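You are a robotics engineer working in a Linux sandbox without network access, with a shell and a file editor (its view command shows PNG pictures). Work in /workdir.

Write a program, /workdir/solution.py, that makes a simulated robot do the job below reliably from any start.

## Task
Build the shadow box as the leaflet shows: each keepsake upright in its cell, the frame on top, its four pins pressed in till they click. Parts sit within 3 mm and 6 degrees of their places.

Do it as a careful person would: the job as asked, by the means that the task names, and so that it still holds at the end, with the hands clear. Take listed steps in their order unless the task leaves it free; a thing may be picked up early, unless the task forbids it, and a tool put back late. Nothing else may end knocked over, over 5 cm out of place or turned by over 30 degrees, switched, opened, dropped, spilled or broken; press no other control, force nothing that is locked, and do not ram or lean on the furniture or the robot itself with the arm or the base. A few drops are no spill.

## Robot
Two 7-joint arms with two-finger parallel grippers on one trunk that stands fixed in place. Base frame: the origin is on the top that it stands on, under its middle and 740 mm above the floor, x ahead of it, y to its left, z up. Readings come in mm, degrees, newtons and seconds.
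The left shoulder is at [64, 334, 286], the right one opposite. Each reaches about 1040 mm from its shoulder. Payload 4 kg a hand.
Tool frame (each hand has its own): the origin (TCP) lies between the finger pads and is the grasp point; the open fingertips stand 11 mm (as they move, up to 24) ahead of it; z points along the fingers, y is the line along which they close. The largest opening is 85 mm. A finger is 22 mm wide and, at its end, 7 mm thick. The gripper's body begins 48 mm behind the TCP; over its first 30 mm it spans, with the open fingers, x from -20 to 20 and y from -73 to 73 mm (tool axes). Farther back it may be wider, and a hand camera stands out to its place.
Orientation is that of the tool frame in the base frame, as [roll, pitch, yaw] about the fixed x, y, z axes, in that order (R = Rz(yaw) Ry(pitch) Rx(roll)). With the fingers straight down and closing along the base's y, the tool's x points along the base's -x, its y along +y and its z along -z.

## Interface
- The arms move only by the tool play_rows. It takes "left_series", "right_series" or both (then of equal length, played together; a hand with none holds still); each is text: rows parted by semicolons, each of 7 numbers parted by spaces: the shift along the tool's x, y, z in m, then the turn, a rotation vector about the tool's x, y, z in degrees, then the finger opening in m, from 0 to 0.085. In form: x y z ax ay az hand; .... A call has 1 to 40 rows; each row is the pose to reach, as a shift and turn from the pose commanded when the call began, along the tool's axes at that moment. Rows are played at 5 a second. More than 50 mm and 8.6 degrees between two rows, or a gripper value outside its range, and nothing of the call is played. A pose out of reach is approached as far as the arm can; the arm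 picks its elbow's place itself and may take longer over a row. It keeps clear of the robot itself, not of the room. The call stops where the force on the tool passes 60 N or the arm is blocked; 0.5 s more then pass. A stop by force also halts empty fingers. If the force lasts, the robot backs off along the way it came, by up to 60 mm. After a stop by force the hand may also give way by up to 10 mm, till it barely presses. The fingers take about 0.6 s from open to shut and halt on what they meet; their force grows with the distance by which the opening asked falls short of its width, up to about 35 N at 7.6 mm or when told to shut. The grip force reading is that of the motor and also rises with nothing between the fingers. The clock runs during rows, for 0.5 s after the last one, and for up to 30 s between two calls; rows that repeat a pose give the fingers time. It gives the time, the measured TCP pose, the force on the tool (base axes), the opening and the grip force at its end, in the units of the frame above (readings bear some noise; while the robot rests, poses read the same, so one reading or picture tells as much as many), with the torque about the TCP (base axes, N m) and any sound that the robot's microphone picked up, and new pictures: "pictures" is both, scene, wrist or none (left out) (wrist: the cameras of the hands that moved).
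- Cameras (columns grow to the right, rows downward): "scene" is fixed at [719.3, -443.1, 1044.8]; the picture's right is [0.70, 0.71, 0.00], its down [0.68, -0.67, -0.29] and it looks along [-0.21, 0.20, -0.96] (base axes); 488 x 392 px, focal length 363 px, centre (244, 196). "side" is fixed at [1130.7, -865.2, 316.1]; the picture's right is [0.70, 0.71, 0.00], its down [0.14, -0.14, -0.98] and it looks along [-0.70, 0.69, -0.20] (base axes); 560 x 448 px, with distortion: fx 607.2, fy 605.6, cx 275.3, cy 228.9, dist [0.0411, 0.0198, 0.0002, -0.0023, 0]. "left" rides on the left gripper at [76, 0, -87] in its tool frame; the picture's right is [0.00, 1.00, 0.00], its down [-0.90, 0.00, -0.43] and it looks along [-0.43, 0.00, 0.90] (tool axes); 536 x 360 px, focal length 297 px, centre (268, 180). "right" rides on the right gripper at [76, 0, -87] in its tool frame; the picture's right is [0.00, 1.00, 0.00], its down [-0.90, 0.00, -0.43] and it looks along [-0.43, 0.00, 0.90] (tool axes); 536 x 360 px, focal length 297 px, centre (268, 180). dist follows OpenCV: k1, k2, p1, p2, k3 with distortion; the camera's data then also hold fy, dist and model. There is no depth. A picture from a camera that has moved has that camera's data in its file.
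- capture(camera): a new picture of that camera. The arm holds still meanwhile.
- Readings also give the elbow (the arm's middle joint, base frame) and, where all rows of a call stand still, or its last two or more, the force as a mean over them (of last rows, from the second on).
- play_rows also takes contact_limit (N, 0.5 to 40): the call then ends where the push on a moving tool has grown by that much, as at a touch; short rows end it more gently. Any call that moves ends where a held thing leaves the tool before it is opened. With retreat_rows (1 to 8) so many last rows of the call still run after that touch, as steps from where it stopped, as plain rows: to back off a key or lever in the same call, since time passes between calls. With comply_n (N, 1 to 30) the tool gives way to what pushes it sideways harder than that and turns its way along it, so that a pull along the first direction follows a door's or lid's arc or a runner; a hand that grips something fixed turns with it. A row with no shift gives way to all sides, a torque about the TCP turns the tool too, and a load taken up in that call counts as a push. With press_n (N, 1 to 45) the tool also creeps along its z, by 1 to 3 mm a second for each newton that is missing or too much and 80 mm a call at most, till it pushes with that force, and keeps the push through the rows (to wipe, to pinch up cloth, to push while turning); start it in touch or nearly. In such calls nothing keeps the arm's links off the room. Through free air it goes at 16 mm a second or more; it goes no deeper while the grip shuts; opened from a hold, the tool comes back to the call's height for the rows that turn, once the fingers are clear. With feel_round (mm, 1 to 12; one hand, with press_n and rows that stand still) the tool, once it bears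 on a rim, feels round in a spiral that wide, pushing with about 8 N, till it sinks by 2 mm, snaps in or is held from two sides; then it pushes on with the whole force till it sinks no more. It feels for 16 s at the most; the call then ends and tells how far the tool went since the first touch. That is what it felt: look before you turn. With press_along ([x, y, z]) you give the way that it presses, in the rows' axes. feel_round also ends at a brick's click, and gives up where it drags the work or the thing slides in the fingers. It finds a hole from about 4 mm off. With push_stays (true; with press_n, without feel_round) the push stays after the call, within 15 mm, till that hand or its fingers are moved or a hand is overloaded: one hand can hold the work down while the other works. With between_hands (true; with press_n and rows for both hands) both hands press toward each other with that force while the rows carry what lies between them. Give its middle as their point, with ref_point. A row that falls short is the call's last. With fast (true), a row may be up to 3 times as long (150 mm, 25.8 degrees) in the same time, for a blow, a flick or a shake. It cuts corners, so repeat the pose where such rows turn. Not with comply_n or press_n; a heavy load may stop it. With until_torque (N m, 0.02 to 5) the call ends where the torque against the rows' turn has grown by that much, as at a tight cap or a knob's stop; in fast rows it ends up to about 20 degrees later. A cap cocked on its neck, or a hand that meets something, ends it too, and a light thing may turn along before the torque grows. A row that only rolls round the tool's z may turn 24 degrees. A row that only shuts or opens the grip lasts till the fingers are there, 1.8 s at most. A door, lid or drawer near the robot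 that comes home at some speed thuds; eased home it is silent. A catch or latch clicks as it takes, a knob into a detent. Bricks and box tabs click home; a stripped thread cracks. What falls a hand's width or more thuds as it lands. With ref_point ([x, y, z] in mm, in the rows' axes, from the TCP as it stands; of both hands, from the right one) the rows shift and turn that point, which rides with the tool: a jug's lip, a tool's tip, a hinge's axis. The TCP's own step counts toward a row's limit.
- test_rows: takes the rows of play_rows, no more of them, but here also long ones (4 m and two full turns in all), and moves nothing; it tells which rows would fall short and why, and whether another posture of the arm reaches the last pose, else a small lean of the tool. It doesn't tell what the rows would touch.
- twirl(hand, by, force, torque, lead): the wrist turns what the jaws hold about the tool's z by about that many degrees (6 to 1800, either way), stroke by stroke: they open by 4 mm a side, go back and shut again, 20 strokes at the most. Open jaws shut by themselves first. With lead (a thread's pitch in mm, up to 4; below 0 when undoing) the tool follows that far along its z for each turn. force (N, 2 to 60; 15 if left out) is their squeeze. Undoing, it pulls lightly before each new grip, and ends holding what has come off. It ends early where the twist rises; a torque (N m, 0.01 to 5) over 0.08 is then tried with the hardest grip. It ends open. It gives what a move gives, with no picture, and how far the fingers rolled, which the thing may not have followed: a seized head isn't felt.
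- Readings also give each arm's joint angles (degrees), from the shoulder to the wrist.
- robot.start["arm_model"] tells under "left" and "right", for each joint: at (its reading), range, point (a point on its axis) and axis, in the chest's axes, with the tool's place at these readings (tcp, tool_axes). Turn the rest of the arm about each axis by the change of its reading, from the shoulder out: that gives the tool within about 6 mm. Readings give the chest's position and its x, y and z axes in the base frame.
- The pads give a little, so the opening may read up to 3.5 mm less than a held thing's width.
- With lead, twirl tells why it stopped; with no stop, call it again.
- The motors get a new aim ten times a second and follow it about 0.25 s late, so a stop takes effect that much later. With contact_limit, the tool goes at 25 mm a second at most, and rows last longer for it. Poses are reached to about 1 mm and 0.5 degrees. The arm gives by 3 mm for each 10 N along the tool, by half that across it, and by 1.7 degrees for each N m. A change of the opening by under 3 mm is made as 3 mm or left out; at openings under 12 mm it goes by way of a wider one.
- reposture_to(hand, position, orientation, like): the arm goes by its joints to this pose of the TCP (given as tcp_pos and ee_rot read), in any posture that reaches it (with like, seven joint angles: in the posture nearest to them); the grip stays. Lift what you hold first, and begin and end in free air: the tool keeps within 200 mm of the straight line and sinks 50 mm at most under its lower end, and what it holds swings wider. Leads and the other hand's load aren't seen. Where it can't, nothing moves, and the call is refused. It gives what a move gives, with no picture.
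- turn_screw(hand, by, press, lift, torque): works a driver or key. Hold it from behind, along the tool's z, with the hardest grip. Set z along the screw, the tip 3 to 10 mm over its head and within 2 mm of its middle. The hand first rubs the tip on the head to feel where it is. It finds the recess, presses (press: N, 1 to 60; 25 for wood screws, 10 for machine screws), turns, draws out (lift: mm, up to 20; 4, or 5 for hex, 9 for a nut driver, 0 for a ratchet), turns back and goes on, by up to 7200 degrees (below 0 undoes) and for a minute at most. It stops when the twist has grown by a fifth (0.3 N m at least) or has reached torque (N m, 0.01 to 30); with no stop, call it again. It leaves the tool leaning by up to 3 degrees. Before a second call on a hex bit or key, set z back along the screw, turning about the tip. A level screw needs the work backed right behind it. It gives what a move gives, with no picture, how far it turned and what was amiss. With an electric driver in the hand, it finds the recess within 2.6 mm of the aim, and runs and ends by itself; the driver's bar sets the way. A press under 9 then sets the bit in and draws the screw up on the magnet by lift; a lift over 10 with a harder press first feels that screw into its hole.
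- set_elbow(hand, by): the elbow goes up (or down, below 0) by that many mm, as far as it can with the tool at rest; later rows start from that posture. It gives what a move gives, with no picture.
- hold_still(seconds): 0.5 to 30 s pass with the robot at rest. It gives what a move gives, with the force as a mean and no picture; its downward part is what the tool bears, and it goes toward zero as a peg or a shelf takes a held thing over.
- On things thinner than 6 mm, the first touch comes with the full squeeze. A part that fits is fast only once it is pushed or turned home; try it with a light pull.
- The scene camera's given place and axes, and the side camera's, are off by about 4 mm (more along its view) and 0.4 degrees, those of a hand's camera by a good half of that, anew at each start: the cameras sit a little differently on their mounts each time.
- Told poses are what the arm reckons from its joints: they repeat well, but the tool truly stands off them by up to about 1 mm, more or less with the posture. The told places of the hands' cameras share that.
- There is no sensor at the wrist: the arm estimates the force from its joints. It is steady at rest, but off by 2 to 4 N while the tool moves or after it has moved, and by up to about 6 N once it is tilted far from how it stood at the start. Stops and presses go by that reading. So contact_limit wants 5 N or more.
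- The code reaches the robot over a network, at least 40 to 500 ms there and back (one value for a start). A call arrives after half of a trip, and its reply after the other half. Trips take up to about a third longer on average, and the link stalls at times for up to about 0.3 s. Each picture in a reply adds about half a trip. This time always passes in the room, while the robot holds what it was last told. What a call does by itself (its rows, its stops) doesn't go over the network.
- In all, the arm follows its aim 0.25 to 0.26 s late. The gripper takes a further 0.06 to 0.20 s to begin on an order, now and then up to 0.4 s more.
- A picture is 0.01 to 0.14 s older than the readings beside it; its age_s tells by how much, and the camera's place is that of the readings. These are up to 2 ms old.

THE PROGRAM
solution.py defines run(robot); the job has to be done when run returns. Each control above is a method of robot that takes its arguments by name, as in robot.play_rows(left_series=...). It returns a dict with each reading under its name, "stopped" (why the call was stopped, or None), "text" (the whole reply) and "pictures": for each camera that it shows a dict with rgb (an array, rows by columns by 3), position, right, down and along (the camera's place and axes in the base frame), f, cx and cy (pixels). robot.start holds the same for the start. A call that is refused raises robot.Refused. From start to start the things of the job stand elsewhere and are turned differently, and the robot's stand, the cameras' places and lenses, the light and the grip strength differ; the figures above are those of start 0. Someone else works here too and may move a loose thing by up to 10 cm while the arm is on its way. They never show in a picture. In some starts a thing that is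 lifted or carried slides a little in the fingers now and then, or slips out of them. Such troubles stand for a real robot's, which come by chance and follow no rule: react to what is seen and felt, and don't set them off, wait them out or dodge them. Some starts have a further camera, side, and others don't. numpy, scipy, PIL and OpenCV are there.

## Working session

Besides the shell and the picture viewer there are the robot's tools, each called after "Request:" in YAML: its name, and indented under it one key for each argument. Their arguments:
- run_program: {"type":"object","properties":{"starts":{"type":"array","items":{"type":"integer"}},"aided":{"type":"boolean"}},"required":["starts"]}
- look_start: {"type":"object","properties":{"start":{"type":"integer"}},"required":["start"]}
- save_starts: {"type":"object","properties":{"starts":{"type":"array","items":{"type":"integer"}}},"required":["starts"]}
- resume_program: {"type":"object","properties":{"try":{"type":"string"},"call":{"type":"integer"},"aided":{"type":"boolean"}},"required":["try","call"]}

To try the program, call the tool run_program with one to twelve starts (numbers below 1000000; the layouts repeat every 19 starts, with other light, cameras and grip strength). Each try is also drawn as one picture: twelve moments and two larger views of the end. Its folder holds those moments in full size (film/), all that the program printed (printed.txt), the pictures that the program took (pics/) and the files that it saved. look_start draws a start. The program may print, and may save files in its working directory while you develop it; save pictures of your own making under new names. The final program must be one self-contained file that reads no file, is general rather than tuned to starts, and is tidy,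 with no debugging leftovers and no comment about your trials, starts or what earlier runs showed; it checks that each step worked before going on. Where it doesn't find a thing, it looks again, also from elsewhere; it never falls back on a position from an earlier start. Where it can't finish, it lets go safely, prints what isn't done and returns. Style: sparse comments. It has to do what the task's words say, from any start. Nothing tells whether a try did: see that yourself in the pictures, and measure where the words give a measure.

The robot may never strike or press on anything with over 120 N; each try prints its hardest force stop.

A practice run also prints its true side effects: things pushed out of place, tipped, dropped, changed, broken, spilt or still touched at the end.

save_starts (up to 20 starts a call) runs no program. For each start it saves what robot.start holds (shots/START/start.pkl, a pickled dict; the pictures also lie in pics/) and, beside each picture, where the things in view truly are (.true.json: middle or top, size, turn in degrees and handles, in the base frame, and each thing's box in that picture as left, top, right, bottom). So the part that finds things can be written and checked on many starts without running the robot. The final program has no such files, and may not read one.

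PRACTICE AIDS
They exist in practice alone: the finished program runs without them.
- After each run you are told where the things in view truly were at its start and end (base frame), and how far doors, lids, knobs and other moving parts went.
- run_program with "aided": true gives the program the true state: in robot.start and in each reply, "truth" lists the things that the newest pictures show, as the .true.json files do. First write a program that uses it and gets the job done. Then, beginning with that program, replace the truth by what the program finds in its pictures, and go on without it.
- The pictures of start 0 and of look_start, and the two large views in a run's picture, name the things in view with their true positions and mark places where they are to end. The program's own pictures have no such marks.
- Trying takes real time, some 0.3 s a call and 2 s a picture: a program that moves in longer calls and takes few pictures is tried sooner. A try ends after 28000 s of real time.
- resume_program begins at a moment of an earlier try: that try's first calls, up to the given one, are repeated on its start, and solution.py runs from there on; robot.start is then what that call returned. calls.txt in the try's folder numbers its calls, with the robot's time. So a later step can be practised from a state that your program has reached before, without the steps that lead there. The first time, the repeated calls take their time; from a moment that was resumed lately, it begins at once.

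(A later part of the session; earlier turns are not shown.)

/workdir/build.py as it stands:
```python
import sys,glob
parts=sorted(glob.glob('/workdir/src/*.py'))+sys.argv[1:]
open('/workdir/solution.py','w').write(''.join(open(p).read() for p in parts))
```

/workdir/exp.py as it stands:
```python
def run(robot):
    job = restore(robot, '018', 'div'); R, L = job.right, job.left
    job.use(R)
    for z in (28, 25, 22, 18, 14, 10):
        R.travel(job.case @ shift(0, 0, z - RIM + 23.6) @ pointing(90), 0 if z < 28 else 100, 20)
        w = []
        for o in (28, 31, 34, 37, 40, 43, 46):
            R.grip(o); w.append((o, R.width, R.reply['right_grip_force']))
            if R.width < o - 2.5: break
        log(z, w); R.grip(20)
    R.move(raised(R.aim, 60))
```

```bash
cd /workdir && wc -l src/*.py dev.py exp.py build.py && cat src/a_geometry.py src/b_arm.py
```

```text
  112 src/a_geometry.py
  165 src/b_arm.py
  245 src/c_vision.py
  137 src/d_parts.py
  143 src/e_job.py
   53 dev.py
   11 exp.py
    3 build.py
  869 total
"""Builds the shadow box: dividers, nine keepsake tiles, the glazed frame and its four pins.

Lengths are in mm, angles in degrees, poses are 4x4 matrices in the robot's base frame.
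"""
import re
from itertools import product

import cv2
import numpy as np
from numpy.linalg import inv, norm
from scipy.ndimage import label
from scipy.spatial.transform import Rotation


class Trouble(Exception):
    """A step that cannot be finished."""


# ---------------------------------------------------------------- geometry

def pose(position=(0, 0, 0), axes=np.eye(3)):
    T = np.eye(4)
    T[:3, :3], T[:3, 3] = axes, position
    return T


def shift(x=0., y=0., z=0.):
    return pose((x, y, z))


def turn(x=0., y=0., z=0.):
    return pose(axes=Rotation.from_rotvec([x, y, z], degrees=True).as_matrix())


def step(v):
    return shift(*v[:3]) @ turn(*v[3:6])


def between(A, B):
    """Shift and rotation vector that lead from pose A to pose B, in A's axes."""
    D = inv(A) @ B
    return np.r_[D[:3, 3], Rotation.from_matrix(D[:3, :3]).as_rotvec(degrees=True)]


def apply(T, points):
    return np.asarray(points, float) @ T[:3, :3].T + T[:3, 3]


def raised(T, by):
    return shift(z=by) @ T


def at_height(T, z):
    return raised(T, z - T[2, 3])


def flat(x, y, z, yaw):
    return shift(x, y, z) @ turn(z=yaw)


def yaw_of(T):
    return np.degrees(np.arctan2(T[1, 0] - T[0, 1], T[0, 0] + T[1, 1]))


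def tilt_of(T):
    return np.degrees(np.arccos(np.clip(T[2, 2], -1, 1)))


def levelled(T, z):
    return flat(T[0, 3], T[1, 3], z, yaw_of(T))


def apart(A, B):
    return norm(A[:2, 3] - B[:2, 3])


def wrap(angle, period=360.):
    return (angle + period / 2) % period - period / 2


def unit(v):
    return v / np.maximum(norm(v, axis=-1, keepdims=True), 1e-9)


def rectangle(width, height, x=0., y=0.):
    return np.array([[-1, -1], [1, -1], [1, 1], [-1, 1]]) * [width / 2, height / 2] + [x, y]


def disc(radius, x=0., y=0., sides=16):
    a = np.arange(sides) * 2 * np.pi / sides
    return np.c_[x + radius * np.cos(a), y + radius * np.sin(a)]


def lifted(polygon, z):
    return np.c_[polygon, np.full(len(polygon), z)]


def prism(polygon, low, high):
    return np.vstack([lifted(polygon, low), lifted(polygon, high)])


DOWN = np.diag([-1., 1., -1., 1.])


def pointing(yaw, lean=0.):
    """Fingers down, camera toward yaw + 180; a positive lean swings the fingers to the camera's side."""
    return turn(z=yaw) @ DOWN @ turn(y=lean)


def fingertip(opening):
    """How far the fingertips stand ahead of the TCP."""
    return 24.3 - 57.15 * (1 - np.sqrt(1 - ((opening - 12) / 114.3) ** 2))


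# ---------------------------------------------------------------- arms

WRIST = 309.5


class Chain:
    """Kinematics of one arm, from the model that the robot gives at the start."""

    def __init__(self, start, side):
        model = start["arm_model"][side]
        chest = pose(start["chest position"], np.array(start["chest axes"]).T)
        self.zero = np.array(model["at"])
        self.low, self.high = np.array(model["range"]).T
        self.points = apply(chest, model["point"])
        self.axes = unit(np.array(model["axis"]) @ chest[:3, :3].T)
        self.tool = chest @ pose(model["tcp"], np.array(model["tool_axes"]).T)

    def forward(self, q):
        turns = Rotation.from_rotvec(self.axes * np.radians(q - self.zero)[:, None]).as_matrix()
        T, points, axes = np.eye(4), [], []
        for point, axis, R in zip(self.points, self.axes, turns):
            points.append(apply(T, point))
            axes.append(T[:3, :3] @ axis)
            T = T @ pose(point - R @ point, R)
        return T @ self.tool, np.array(points), np.array(axes)

    def bearing(self, T):
        wrist = apply(T, (0, 0, -WRIST)) - self.points[0]
        return np.degrees(np.arctan2(wrist[1], wrist[0]))

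    def inverse(self, T, swivel=0.):
        """Joint angles with the elbow up and the third joint at swivel, or None."""
        if not 240 < norm(apply(T, (0, 0, -WRIST)) - self.points[1]) < 734:
            return None
        q = np.array([self.bearing(T) * self.axes[0, 2], 30, swivel, 90, 0, 60, 0])
        q[6] = between(self.forward(q)[0], T)[5]
        free = [0, 1, 3, 4, 5, 6]
        for _ in range(40):
            here, points, axes = self.forward(q)
            error = np.r_[(T - here)[:3, 3] / 300, Rotation.from_matrix((T @ inv(here))[:3, :3]).as_rotvec()]
            if np.abs(error).max() < 2e-3:
                return wrap(q)
            J = np.c_[np.cross(axes, here[:3, 3] - points) / 300, axes].T[:, free]
            d = np.linalg.solve(J.T @ J + 1e-4 * np.eye(6), J.T @ error)
            q[free] += np.degrees(d) * min(1, 0.5 / np.abs(d).max())
        return None

    def strain(self, T):
        """0 for an easy pose, more near a joint's end or a singular wrist, inf out of reach."""
        q = self.inverse(T)
        if q is None or not (14 < q[3] < 141 and 2 < q[5] < 112 and abs(q[4]) < 110 and abs(q[6]) < 168):
            return np.inf
        return (max(0, q[3] - 130) + max(0, 35 - q[3]) / 2 + max(0, 20 - q[5])
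                + max(0, abs(q[6]) - 150) / 2 + max(0, abs(q[4]) - 45) / 5) / 10


class Arm:
    def __init__(self, robot, side):
        self.robot, self.side = robot, side
        self.chain = Chain(robot.start, side)
        self.read(robot.start)
        self.aim = self.at
        self.opening = min(85., self.width)
        self.mount = inv(self.at) @ camera_pose(robot.start["pictures"][side])
        self.correction = np.eye(4)
        self.gain = np.ones(3, np.float32)

    def read(self, reply):
        side = self.side
        self.reply = reply
        axes = Rotation.from_euler("xyz", reply[side + "_ee_rot"], degrees=True).as_matrix()
        self.at = pose(reply[side + "_tcp_pos"], axes)
        self.width = reply[side + "_grip_width"]
        self.force = np.array(reply[side + "_force"])
        self.moment = np.array(reply[side + "_moment"])
        self.q = np.array(reply[side + "_joint angles"])

    def rows(self, way):
        return {self.side + "_series": "; ".join(
            " ".join(f"{v:.6f}" for v in [*between(self.aim, T) / [1e3, 1e3, 1e3, 1, 1, 1], opening / 1e3])
            for T, opening in way)}

    def play(self, poses, opening=None, **options):
        """One row for each pose. True if the last one was reached."""
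        self.opening = self.opening if opening is None else float(np.clip(opening, 0, 85))
        for first in range(0, len(poses), 40):
            part = poses[first:first + 40]
            self.read(self.robot.play_rows(**self.rows([(T, self.opening) for T in part]), **options))
            stopped = self.reply["stopped"] or ""
            if "on the row's line" in stopped:
                row = int(re.search(r"row (\d+)", stopped).group(1))
                A, B = ([self.aim] + part)[row - 1:row + 1]
                way = between(A, B)
                self.aim = A @ step(way * (between(A, self.at)[:3] @ way[:3]) / max(way[:3] @ way[:3], 1e-3))
            elif stopped or "out of reach" in self.reply["text"]:
                self.aim = self.at
            else:
                self.aim = part[-1]
                continue
            return False
        return True

    def line(self, goal, start=None, stride=30., swing=7.):
        start = self.aim if start is None else start
        d = between(start, goal)
        n = max(1, int(np.ceil(max(norm(d[:3]) / stride, norm(d[3:]) / swing))))
        return [start @ step(d * k / n) for k in range(1, n + 1)]

    def move(self, goal, opening=None, stride=30., **options):
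        return self.play(self.line(goal, stride=stride), opening, **options)

    def settle(self, goal, within=0.3):
        """Takes up what joint friction leaves of the way to the goal."""
        for _ in range(3):
            if norm(between(self.at, goal) * [1, 1, 0.5, 1, 1, 1]) < within:
                break
            self.move(self.aim @ step(0.7 * between(self.at, goal)))

    def grip(self, opening):
        self.play([self.aim] * 3, opening)
        return self.width

    def route(self, goal, height, start=None, q=None):
        """Up, across and down, turning the way that keeps the last joint in its range."""
        start, q = (self.aim, self.q) if start is None else (start, q)
        A, B = (at_height(T, max(height, T[2, 3])) for T in (start, goal))
        target = self.chain.inverse(goal)
        yaws = [yaw_of(T @ DOWN) for T in (A, B)]
        leans = [between(np.eye(4), T @ inv(pointing(yaw))) for T, yaw in zip((A, B), yaws)]
        spin = wrap(yaws[1] - yaws[0])
        if target is not None:
            sense = self.chain.axes[0, 2]
            expected = sense * (target[[0, 4, 6]].sum() - q[[0, 4, 6]].sum() + 0.7 * q[2])
            spin += 360 * round((expected - spin) / 360)
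        n = int(np.ceil(max(1, norm((B - A)[:3, 3]) / 38, (abs(spin) + norm((leans[1] - leans[0])[3:])) / 8)))
        across = []
        for t in np.arange(1, n + 1) / n:
            axes = turn(*(leans[0] * (1 - t) + leans[1] * t)[3:]) @ pointing(yaws[0] + spin * t)
            across.append(shift(*(A * (1 - t) + B * t)[:3, 3]) @ axes)
        up = self.line(A, start) if A[2, 3] > start[2, 3] + 1 else []
        return up + across + (self.line(goal, B) if B[2, 3] > goal[2, 3] + 1 else [])

    def travel(self, goal, height, opening=None):
        arrived = self.play(self.route(goal, height), opening)
        if arrived:
            self.aim = self.aim @ step(0.25 * between(self.aim, self.at))
        return arrived

    def reposture(self, goal):
        q = self.chain.inverse(goal)
        angles = Rotation.from_matrix(goal[:3, :3]).as_euler("xyz", degrees=True)
        self.read(self.robot.reposture_to(hand=self.side, position=goal[:3, 3].tolist(),
                                          orientation=angles.tolist(), like=q.tolist()))
        self.aim = self.at if self.reply["stopped"] else goal

    def look(self):
        picture = self.robot.capture(camera=self.side)["pictures"][self.side]
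        return View(picture, self)

    def camera_on(self, point, distance, axes, row=130):
        """Tool pose with these axes that shows the point in the given row of the picture."""
        seen = apply(self.mount, unit(np.array([0, (row - 180) / 297, 1])) * distance)
        return shift(*(np.asarray(point) - apply(axes, seen))) @ axes
```

```bash
cd /workdir && cat src/c_vision.py src/d_parts.py
```

```text
# ---------------------------------------------------------------- pictures

def camera_pose(picture):
    u, _, vt = np.linalg.svd(np.c_[picture["right"], picture["down"], picture["along"]])
    return pose(picture["position"], u @ vt)


def gripper_blocks(opening):
    """Convex blocks round the fingers, in the tool frame."""
    tip, gap = fingertip(opening), opening / 2
    blocks = []
    for s in (1, -1):
        blocks.append(prism(rectangle(24, 9, 0, s * (gap + 3.5)), tip - 39, tip + 0.5))
        blocks.append(np.vstack([lifted(rectangle(17, 12, 0, s * (gap + 7)), tip - 17),
                                 lifted(rectangle(30, 26, 0, s * (gap + 15)), tip - 45)]))
        blocks.append(np.vstack([lifted(rectangle(41, 18, 0, s * (gap + 6)), tip - 38),
                                 lifted(rectangle(41, 70, 0, s * 40), -62)]))
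    return blocks


class View:
    def __init__(self, picture, arm):
        self.rgb = picture["rgb"].astype(np.float32)
        self.f = picture["f"]
        self.centre = np.array([picture["cx"], picture["cy"]]) - 0.5
        self.told = camera_pose(picture)
        self.arm = arm
        self.free = np.zeros(self.rgb.shape[:2], np.uint8)
        self.free[3:-3, 3:-3] = 1
        self.tool = self.told @ inv(arm.mount)
        for block in gripper_blocks(arm.width):
            self.hide(apply(self.tool, block))

    @property
    def pose(self):
        return self.told @ self.arm.correction

    @property
    def gain(self):
        return self.arm.gain

    def colours(self, points):
        """Balanced colours at the points, and which of them are in sight."""
        uv = self.project(points)[None]
        return sample(self.rgb, uv)[0] * self.gain, sample(self.free, uv, cv2.INTER_NEAREST)[0] > 0

    def project(self, points):
        p = apply(inv(self.pose), points)
        return self.centre + self.f * p[..., :2] / np.maximum(p[..., 2:], 1)

    def hull(self, points):
        return cv2.convexHull(np.round(self.project(points)).clip(-9999, 9999).astype(np.int32))

    def hide(self, points, mask=None, margin=3):
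        mask = self.free if mask is None else mask
        hull = self.hull(points)
        cv2.fillConvexPoly(mask, hull, 0)
        cv2.polylines(mask, [hull], True, 0, 2 * margin + 1)

    def overhead(self, image, grid, z):
        """The image as it would lie on the level z, and where it is known."""
        uv = self.project(np.dstack([grid, np.full(grid.shape[:2], z)]))
        return sample(image, uv), sample(self.free, uv, cv2.INTER_NEAREST) > 0


def sample(image, uv, how=cv2.INTER_LINEAR):
    uv = uv.astype(np.float32)
    return cv2.remap(image, uv[..., 0], uv[..., 1], how)


def alike(rgb, colour, spread=1.):
    """1 for the same colour, falling toward 0 sooner with hue than with brightness."""
    d = np.log(np.maximum(rgb, 0) + 12) - np.log(np.float32(colour) + 12)
    level = d.mean(-1, keepdims=True)
    return np.exp(-(((d - level) ** 2).sum(-1) / 0.15 ** 2 + level[..., 0] ** 2 / 0.45 ** 2) / (2 * spread ** 2))


def inside(polygon, spacing=1.5, margin=0.8):
    grid = np.array(list(product(np.arange(-30, 30.1, spacing), repeat=2)))
    return grid[[cv2.pointPolygonTest(np.float32(polygon), tuple(p), True) > margin for p in grid]]


def edges_of(polygon, z, spacing, outward=1, margin=0.):
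    """Rows of point, tangent and outward normal along the sides of an anticlockwise polygon."""
    rows = []
    for a, b in zip(polygon, np.roll(polygon, -1, 0)):
        length, (tx, ty) = norm(b - a), unit(b - a)
        n = max(1, int((length - 2 * margin) / spacing))
        for s in margin + (np.arange(n) + 0.5) / n * (length - 2 * margin):
            rows.append([a[0] + tx * s, a[1] + ty * s, z, tx, ty, 0, outward * ty, -outward * tx, 0])
    return np.array(rows)


def facing(edges, eye):
    """Whether the upright face below each edge shows from the eye."""
    return ((eye - edges[:, :3]) * edges[:, 6:]).sum(1) > 0


def silhouette(block, eye, spacing=2.5):
    """The outline of a convex block as the eye sees it, in rows like those of edges_of."""
    ahead = unit(block.mean(0) - eye)
    right = unit(np.cross(ahead, [0.3, 0.9, 0.1]))
    p = (block - eye) @ np.c_[right, np.cross(ahead, right), ahead]
    corners = block[cv2.convexHull(np.float32(100 * p[:, :2] / p[:, 2:]), returnPoints=False)[:, 0]]
    rows = []
    for a, b in zip(corners, np.roll(corners, -1, 0)):
        normal = unit(np.cross(b - a, a - eye))
        normal *= np.sign(normal @ (a - block.mean(0)))
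        n = int(norm(np.cross(b - a, unit(a - eye))) / spacing + 0.7)
        n = max(n, 3) if n else 0
        rows += [[*(a + (b - a) * (k + 1) / (n + 1)), *unit(b - a), *normal] for k in range(n)]
    return np.reshape(rows, (-1, 9))


class Marks:
    """Where one picture shows the edges of a part, searched across each edge near pose T."""

    def __init__(self, view, part, T, reach):
        self.view = view
        edges = part.outline(apply(inv(T), view.pose[:3, 3]), reach)
        free = view.free.copy()
        for block in part.blocks:
            view.hide(apply(T, block), free, 2)
        uv = view.project(apply(T, edges[:, :3]))
        along, outward = (view.project(apply(T, edges[:, :3] + 0.1 * edges[:, k:k + 3])) - uv for k in (3, 6))
        along = unit(along)
        across = along[:, ::-1] * [1, -1]
        across *= np.sign((across * outward).sum(1))[:, None]
        ends = uv[:, None] + across[:, None] * np.array([-1, 0, 1])[:, None] * min(reach, 3)
        seen = sample(free, ends, cv2.INTER_NEAREST).all(1)
        self.points, uv, along, self.across = edges[seen, :3], uv[seen], along[seen], across[seen]
        self.uv, self.strength = uv, np.zeros(len(uv))
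        if not len(uv):
            return
        offsets = np.arange(-reach - 2.5, reach + 1.01, 0.25)
        line = uv[:, None] + offsets[:, None] * self.across[:, None]
        profile = sum(sample(view.rgb, line + s * along[:, None], cv2.INTER_CUBIC) for s in (-1, 0, 1)) / 3
        profile *= view.gain
        drop, offsets = part.edge(profile[:, :-12], profile[:, 6:-6], profile[:, 12:]), offsets[9:-3]
        drop *= sample(free, line, cv2.INTER_NEAREST)[:, 9:-3]
        best = (drop * (1 - 0.3 * (offsets / reach) ** 2))[:, 1:-1].argmax(1) + 1
        a, b, c = (drop[np.arange(len(uv)), best + k] for k in (-1, 0, 1))
        found = offsets[best] + 0.25 * np.clip((a - c) / np.minimum(2 * (a - 2 * b + c), -1e-6), -1, 1)
        self.uv = uv + found[:, None] * self.across
        self.strength = np.clip(b / part.contrast - 0.5, 0, 1)

    def errors(self, T):
        """Misfit in pixels, and its slopes for a step of the part and for a step of the camera."""
        M = inv(self.view.pose) @ T
        p = apply(M, self.points)
        error = ((self.view.project(apply(T, self.points)) - self.uv) * self.across).sum(1)
        slope = np.c_[self.across, -(self.across * p[:, :2]).sum(1) / p[:, 2]] * self.view.f / p[:, 2:]
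        own = slope @ M[:3, :3]
        return (error, np.c_[own, np.radians(np.cross(self.points, own))],
                -np.c_[slope, np.radians(np.cross(p, slope))])


PIXEL_NOISE = 0.5


def robust(error, strength, reach):
    return strength / (1 + (error / (0.25 * reach)) ** 2) / PIXEL_NOISE ** 2


class Fit:
    """Pose of a part that best matches its edges in the views; slack is how far each axis may give."""

    def __init__(self, part, views, guess, slack, reaches=(8, 4, 2, 2)):
        T, stiffness = guess, np.diag(1 / np.square(slack))
        for reach in reaches:
            marks = [Marks(view, part, T, reach) for view in views]
            strength = np.concatenate([m.strength for m in marks])
            for _ in range(4):
                error, J = (np.concatenate(x) for x in zip(*(m.errors(T)[:2] for m in marks)))
                weighted = J.T * robust(error, strength, reach)
                H = weighted @ J + stiffness
                T = T @ step(np.linalg.solve(H, stiffness @ between(T, guess) - weighted @ error))
        self.pose, self.marks = T, marks
        self.points = np.concatenate([m.points for m in marks])
        self.matched = strength * (np.abs(error) < 0.8)
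        self.count = self.matched.sum()
        self.share = self.count / max(len(error), 1)
        self.doubt = np.sqrt(np.diag(inv(H)))

    def share_where(self, chosen):
        return self.matched[chosen].sum() / max(chosen.sum(), 3)


def calibrate(arm, part, views, T):
    """Finds how the hand camera really sits, from views of one part that stands level."""
    slack = np.r_[20, 20, 0.5, 0.02, 0.02, 5, 3, 3, 3, 0.4, 0.4, 0.4, [0.3, 0.3, 0.3, 0.04, 0.04, 0.04] * len(views)]
    stiffness, guess = np.diag(1 / slack ** 2), T
    for reach in (8, 4, 2, 2):
        marks = [Marks(view, part, T, reach) for view in views]
        for _ in range(4):
            H, g = stiffness.copy(), np.zeros(len(slack))
            g[:12] = stiffness[:12, :12] @ np.r_[between(T, guess), between(arm.correction, np.eye(4))]
            for k, m in enumerate(marks):
                error, of_part, of_camera = m.errors(T)
                J = np.zeros((len(error), len(slack)))
                J[:, :6], J[:, 6:12], J[:, 12 + 6 * k:18 + 6 * k] = of_part, of_camera, of_camera
                weighted = J.T * robust(error, m.strength, reach)
                H += weighted @ J
                g -= weighted @ error
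            d = np.linalg.solve(H, g)
            T, arm.correction = T @ step(d[:6]), arm.correction @ step(d[6:12])
    return T


def area_grid(box, size):
    x0, x1, y0, y1 = box
    return np.dstack(np.meshgrid(np.arange(x0, x1, size), np.arange(y0, y1, size)))


def search(part, views, box, z, size, yaws, keep=3):
    """Level poses in the box at which the part's outline lies best on edges of its tone."""
    grid = area_grid(box, size)
    edges = part.outline(np.array([0, 0, 1e4]), 8)
    total, known = np.zeros(grid.shape, np.float32), np.zeros(grid.shape[:2], np.float32)
    for view in views:
        tone, seen = view.overhead(part.tone(view.rgb * view.gain), grid, z)
        tone = cv2.GaussianBlur(tone, (0, 0), 0.8)
        slope = np.dstack([cv2.Sobel(tone, cv2.CV_32F, *d, scale=0.25) for d in ((1, 0), (0, 1))])
        seen = cv2.erode(seen.astype(np.uint8), np.ones((3, 3)))
        total += slope / (norm(slope, axis=2, keepdims=True) + part.contrast) * seen[..., None]
        known += seen
    total /= np.maximum(known, 1)[..., None]
    half = int(norm(edges[:, :2], axis=1).max() / size) + 2
    best, best_yaw = np.full(known.shape, -1.), np.zeros(known.shape)
    for yaw in yaws:
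        R = turn(z=yaw)
        column, row = (np.round(apply(R, edges[:, :3])[:, :2] / size).astype(int) + half).T
        kernel = np.zeros((2 * half + 1, 2 * half + 1, 2), np.float32)
        np.add.at(kernel, (row, column), -apply(R, edges[:, 6:])[:, :2] / len(edges))
        score = sum(cv2.filter2D(total[..., k], -1, kernel[..., k], borderType=cv2.BORDER_CONSTANT) for k in (0, 1))
        best_yaw[score > best] = yaw
        best = np.maximum(best, score)
    found = []
    for _ in range(keep):
        row, column = np.unravel_index(best.argmax(), best.shape)
        found.append(flat(*grid[row, column], z, best_yaw[row, column]))
        cv2.circle(best, (int(column), int(row)), int(12 / size), -1, -1)
    return found


# ---------------------------------------------------------------- the kit

RIM = 36.
FLOOR = 6.
HOLES = rectangle(186, 162)
GROOVE_X, GROOVE_Y = 29.5, 25.5
LONG, SHORT, RACK_TOP = 181, 157, 30.
BENCH = (40, 960, -460, 160)


class Part:
    """The tone falls across the outline, going outward; blocks hide what lies behind them."""
    contrast, blocks = 14., []

    def edge(self, deep, inner, outer):
        return self.tone(inner) - self.tone(outer)


class Case(Part):
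    """Origin in the middle of the rim's top."""
    rim = np.vstack([edges_of(rectangle(198, 174), 0, 4, 1, 3), edges_of(rectangle(174, 150), 0, 4, -1, 3)])
    holes = np.vstack([edges_of(disc(2.25, x, y, 12), 0, 9, -1) for x, y in HOLES])

    def outline(self, eye, reach):
        rim = self.rim[~facing(self.rim, eye) | (eye[2] > 1e3)]
        return np.vstack([rim, self.holes]) if reach < 4 else rim

    def tone(self, rgb):
        return rgb @ np.float32([1, 0, -0.35])


class Divider(Part):
    """Origin in the middle of the top edge; shows is how much of its height can be seen."""

    def __init__(self, length, shows=26.):
        self.length = length
        self.body = np.vstack([prism(rectangle(length, 3), -shows, -2.5), lifted(rectangle(length - 5, 3), 0)])

    def outline(self, eye, reach):
        return silhouette(self.body, eye, 4)

    def tone(self, rgb):
        return -np.minimum(rgb[..., 1], 120)


def standing_dividers(view, box):
    """Length and pose of each divider whose face shows in a slanted view."""
    strip, found, lines = Divider(140, 18), [], []
    for guess in search(strip, [view], box, RACK_TOP, 1.5, range(-90, 90, 2), 40):
        if any(abs(between(T, guess)[1]) < 7 and apart(T, guess) < 100 for T in lines):
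            continue
        lines.append(guess)
        fit = max((Fit(strip, [view], guess @ shift(y=y), [1, 10, .1, .1, .1, 3]) for y in (-6, 0, 6)),
                  key=lambda f: f.count)
        s = np.arange(-160, 160, 0.5)
        green = sample(view.rgb[..., 1], view.project(apply(fit.pose, np.c_[s, 0 * s, 0 * s - 5]))[None])[0]
        dark = np.uint8(green < np.median(green[np.abs(s) < 60]) + 25)
        runs = label(cv2.morphologyEx(dark[None], cv2.MORPH_CLOSE, np.ones((1, 21)))[0])[0]
        span = s[(runs == runs[len(s) // 2]) & (runs > 0)]
        for length in (LONG, SHORT):
            if fit.share > 0.6 and abs(len(span) / 2 - length) < 8:
                whole = Fit(Divider(length, 18), [view], fit.pose @ shift(span.mean()), [3, 2, .1, .1, .1, 1], (4, 2, 2))
                if whole.share > 0.7 and all(apart(whole.pose, T) > 10 for _, T in found):
                    found.append((length, whole.pose))
    return found


class Tile(Part):
    """Origin in the middle of the plate's top, y toward the top of the keepsake.

    The grip is the place along y, the keepsake's width there and the fingertips' height over the plate.
    """
    contrast, thickness = 10., 2.5
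    plate = prism(rectangle(54, 46), -thickness, 0)

    def __init__(self, name, colour, height, grip, shape, faces):
        self.name, self.colour, self.height = name, colour, height
        self.grip_at, self.width, self.tip = grip
        self.shape = np.array(shape, float)
        self.blocks = [prism(self.shape, 0, height)]
        self.probes = [(paint, lifted(inside(polygon), z)) for paint, z, polygon in faces]

    def outline(self, eye, reach):
        return silhouette(self.plate, eye)

    def tone(self, rgb):
        return 60 * alike(rgb, self.colour)

    def edge(self, deep, inner, outer):
        return norm(inner - outer, axis=-1) * np.minimum(1, 1.5 * alike(deep, self.colour, 1.5))

    def likeness(self, views, T):
        """How well the keepsake's colours lie where this pose puts them."""
        scores = []
        for view, (paint, points) in product(views, self.probes):
            colours, seen = view.colours(apply(T, points))
            if seen.mean() > 0.3:
                scores.append(alike(colours[seen], paint, 1.5).mean())
        return np.mean(scores) if scores else 0.


def star_points(k):
    a = np.radians(90 + 72 * k + np.array([-36, 0, 36]))
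    return np.vstack([np.c_[np.cos(a), np.sin(a)] * [[7.2], [15], [7.2]], [0, 0]])


WHITE, RED, BLACK, BRASS = (190, 182, 170), (150, 42, 40), (28, 28, 26), (150, 100, 30)
TILES = [
    Tile("lighthouse", (34, 48, 90), 19.5, (-3, 19, 3), [(-9.5, -20), (9.5, -20), (7.7, 10), (0, 19.5), (-7.7, 10)],
         [(WHITE, 18.5, rectangle(8, 6, 0, -16.5)), (RED, 18, rectangle(8, 6, 0, -9.5)),
          (WHITE, 17.3, rectangle(8, 6, 0, -2.4)), (RED, 16.7, rectangle(8, 6, 0, 5)),
          (BLACK, 14, rectangle(5, 6, 0, 13))]),
    Tile("star", (84, 51, 94), 15.5, (2, 28.5, 7), [star_points(k)[1] for k in range(5)],
         [((225, 180, 50), 15.5, star_points(k)) for k in range(5)]),
    Tile("boat", (31, 79, 72), 16.5, (-4, 25.6, 8), [(-9, -16.3), (9, -16.3), (12.8, -8), (-2.8, 17), (-12.8, -8)],
         [(WHITE, 16.5, [(-10, -8), (11, -8), (-2.8, 17)]), ((70, 42, 30), 16.5, rectangle(18, 8, 0, -12))]),
    Tile("compass", (36, 34, 33), 14.5, (0, 26, 6), np.vstack([disc(13), rectangle(6, 5, 0, 15.5)]),
         [((205, 190, 165), 14.5, rectangle(5, 9, -6, 0)), ((205, 190, 165), 14.5, rectangle(5, 9, 6, 0)),
          (RED, 14.5, rectangle(2, 5, 0, 2.3)), (BRASS, 10, rectangle(5, 5, 0, 15.7))]),
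    Tile("heart", (195, 103, 116), 16.5, (2, 26, 8), [(0, -14), (13, 2), (12, 9), (7, 12), (-7, 12), (-12, 9), (-13, 2)],
         [((175, 42, 42), 16.5, polygon) for polygon in
          (disc(4, 8, 7), disc(4, -8, 7), [(0, -14), (5, -7), (-5, -7)])]),
    Tile("bottle", (161, 122, 29), 18.5, (-4, 18, 3), [(-9, -20), (9, -20), (9, 4), (4.3, 19), (-4.3, 19), (-9, 4)],
         [((42, 88, 48), 17, rectangle(10, 20, 0, -8)), ((160, 108, 62), 13, rectangle(6, 4.5, 0, 16.5)),
          ((42, 88, 48), 17, rectangle(10, 5, 0, -16))]),
    Tile("house", (42, 73, 30), 17.5, (0, 26, 8), [(-10, -15), (10, -15), (13, 3), (0, 15.7), (-13, 3)],
         [(RED, 17.5, [(-13, 3), (13, 3), (0, 15.7)]), (WHITE, 17.5, rectangle(20, 7, 0, -0.5)),
          ((40, 60, 125), 17.5, rectangle(5.5, 11, 0, -9.5))]),
    Tile("photo", (142, 59, 21), 15.5, (0, 24, 7), rectangle(38, 24),
         [((55, 105, 45), 15.5, rectangle(34, 4, 0, -8.7)), ((100, 135, 165), 15.5, rectangle(18, 4.5, 7, 8)),
          ((72, 72, 84), 15.5, rectangle(22, 5, 0, -4.5))]),
    Tile("spool", (185, 175, 168), 21.5, (0, 24, 10), disc(12),
         [((215, 182, 125), 21.5, disc(4.5, x, y)) for x, y in disc(7, sides=4)]),
]
CASE = Case()
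```

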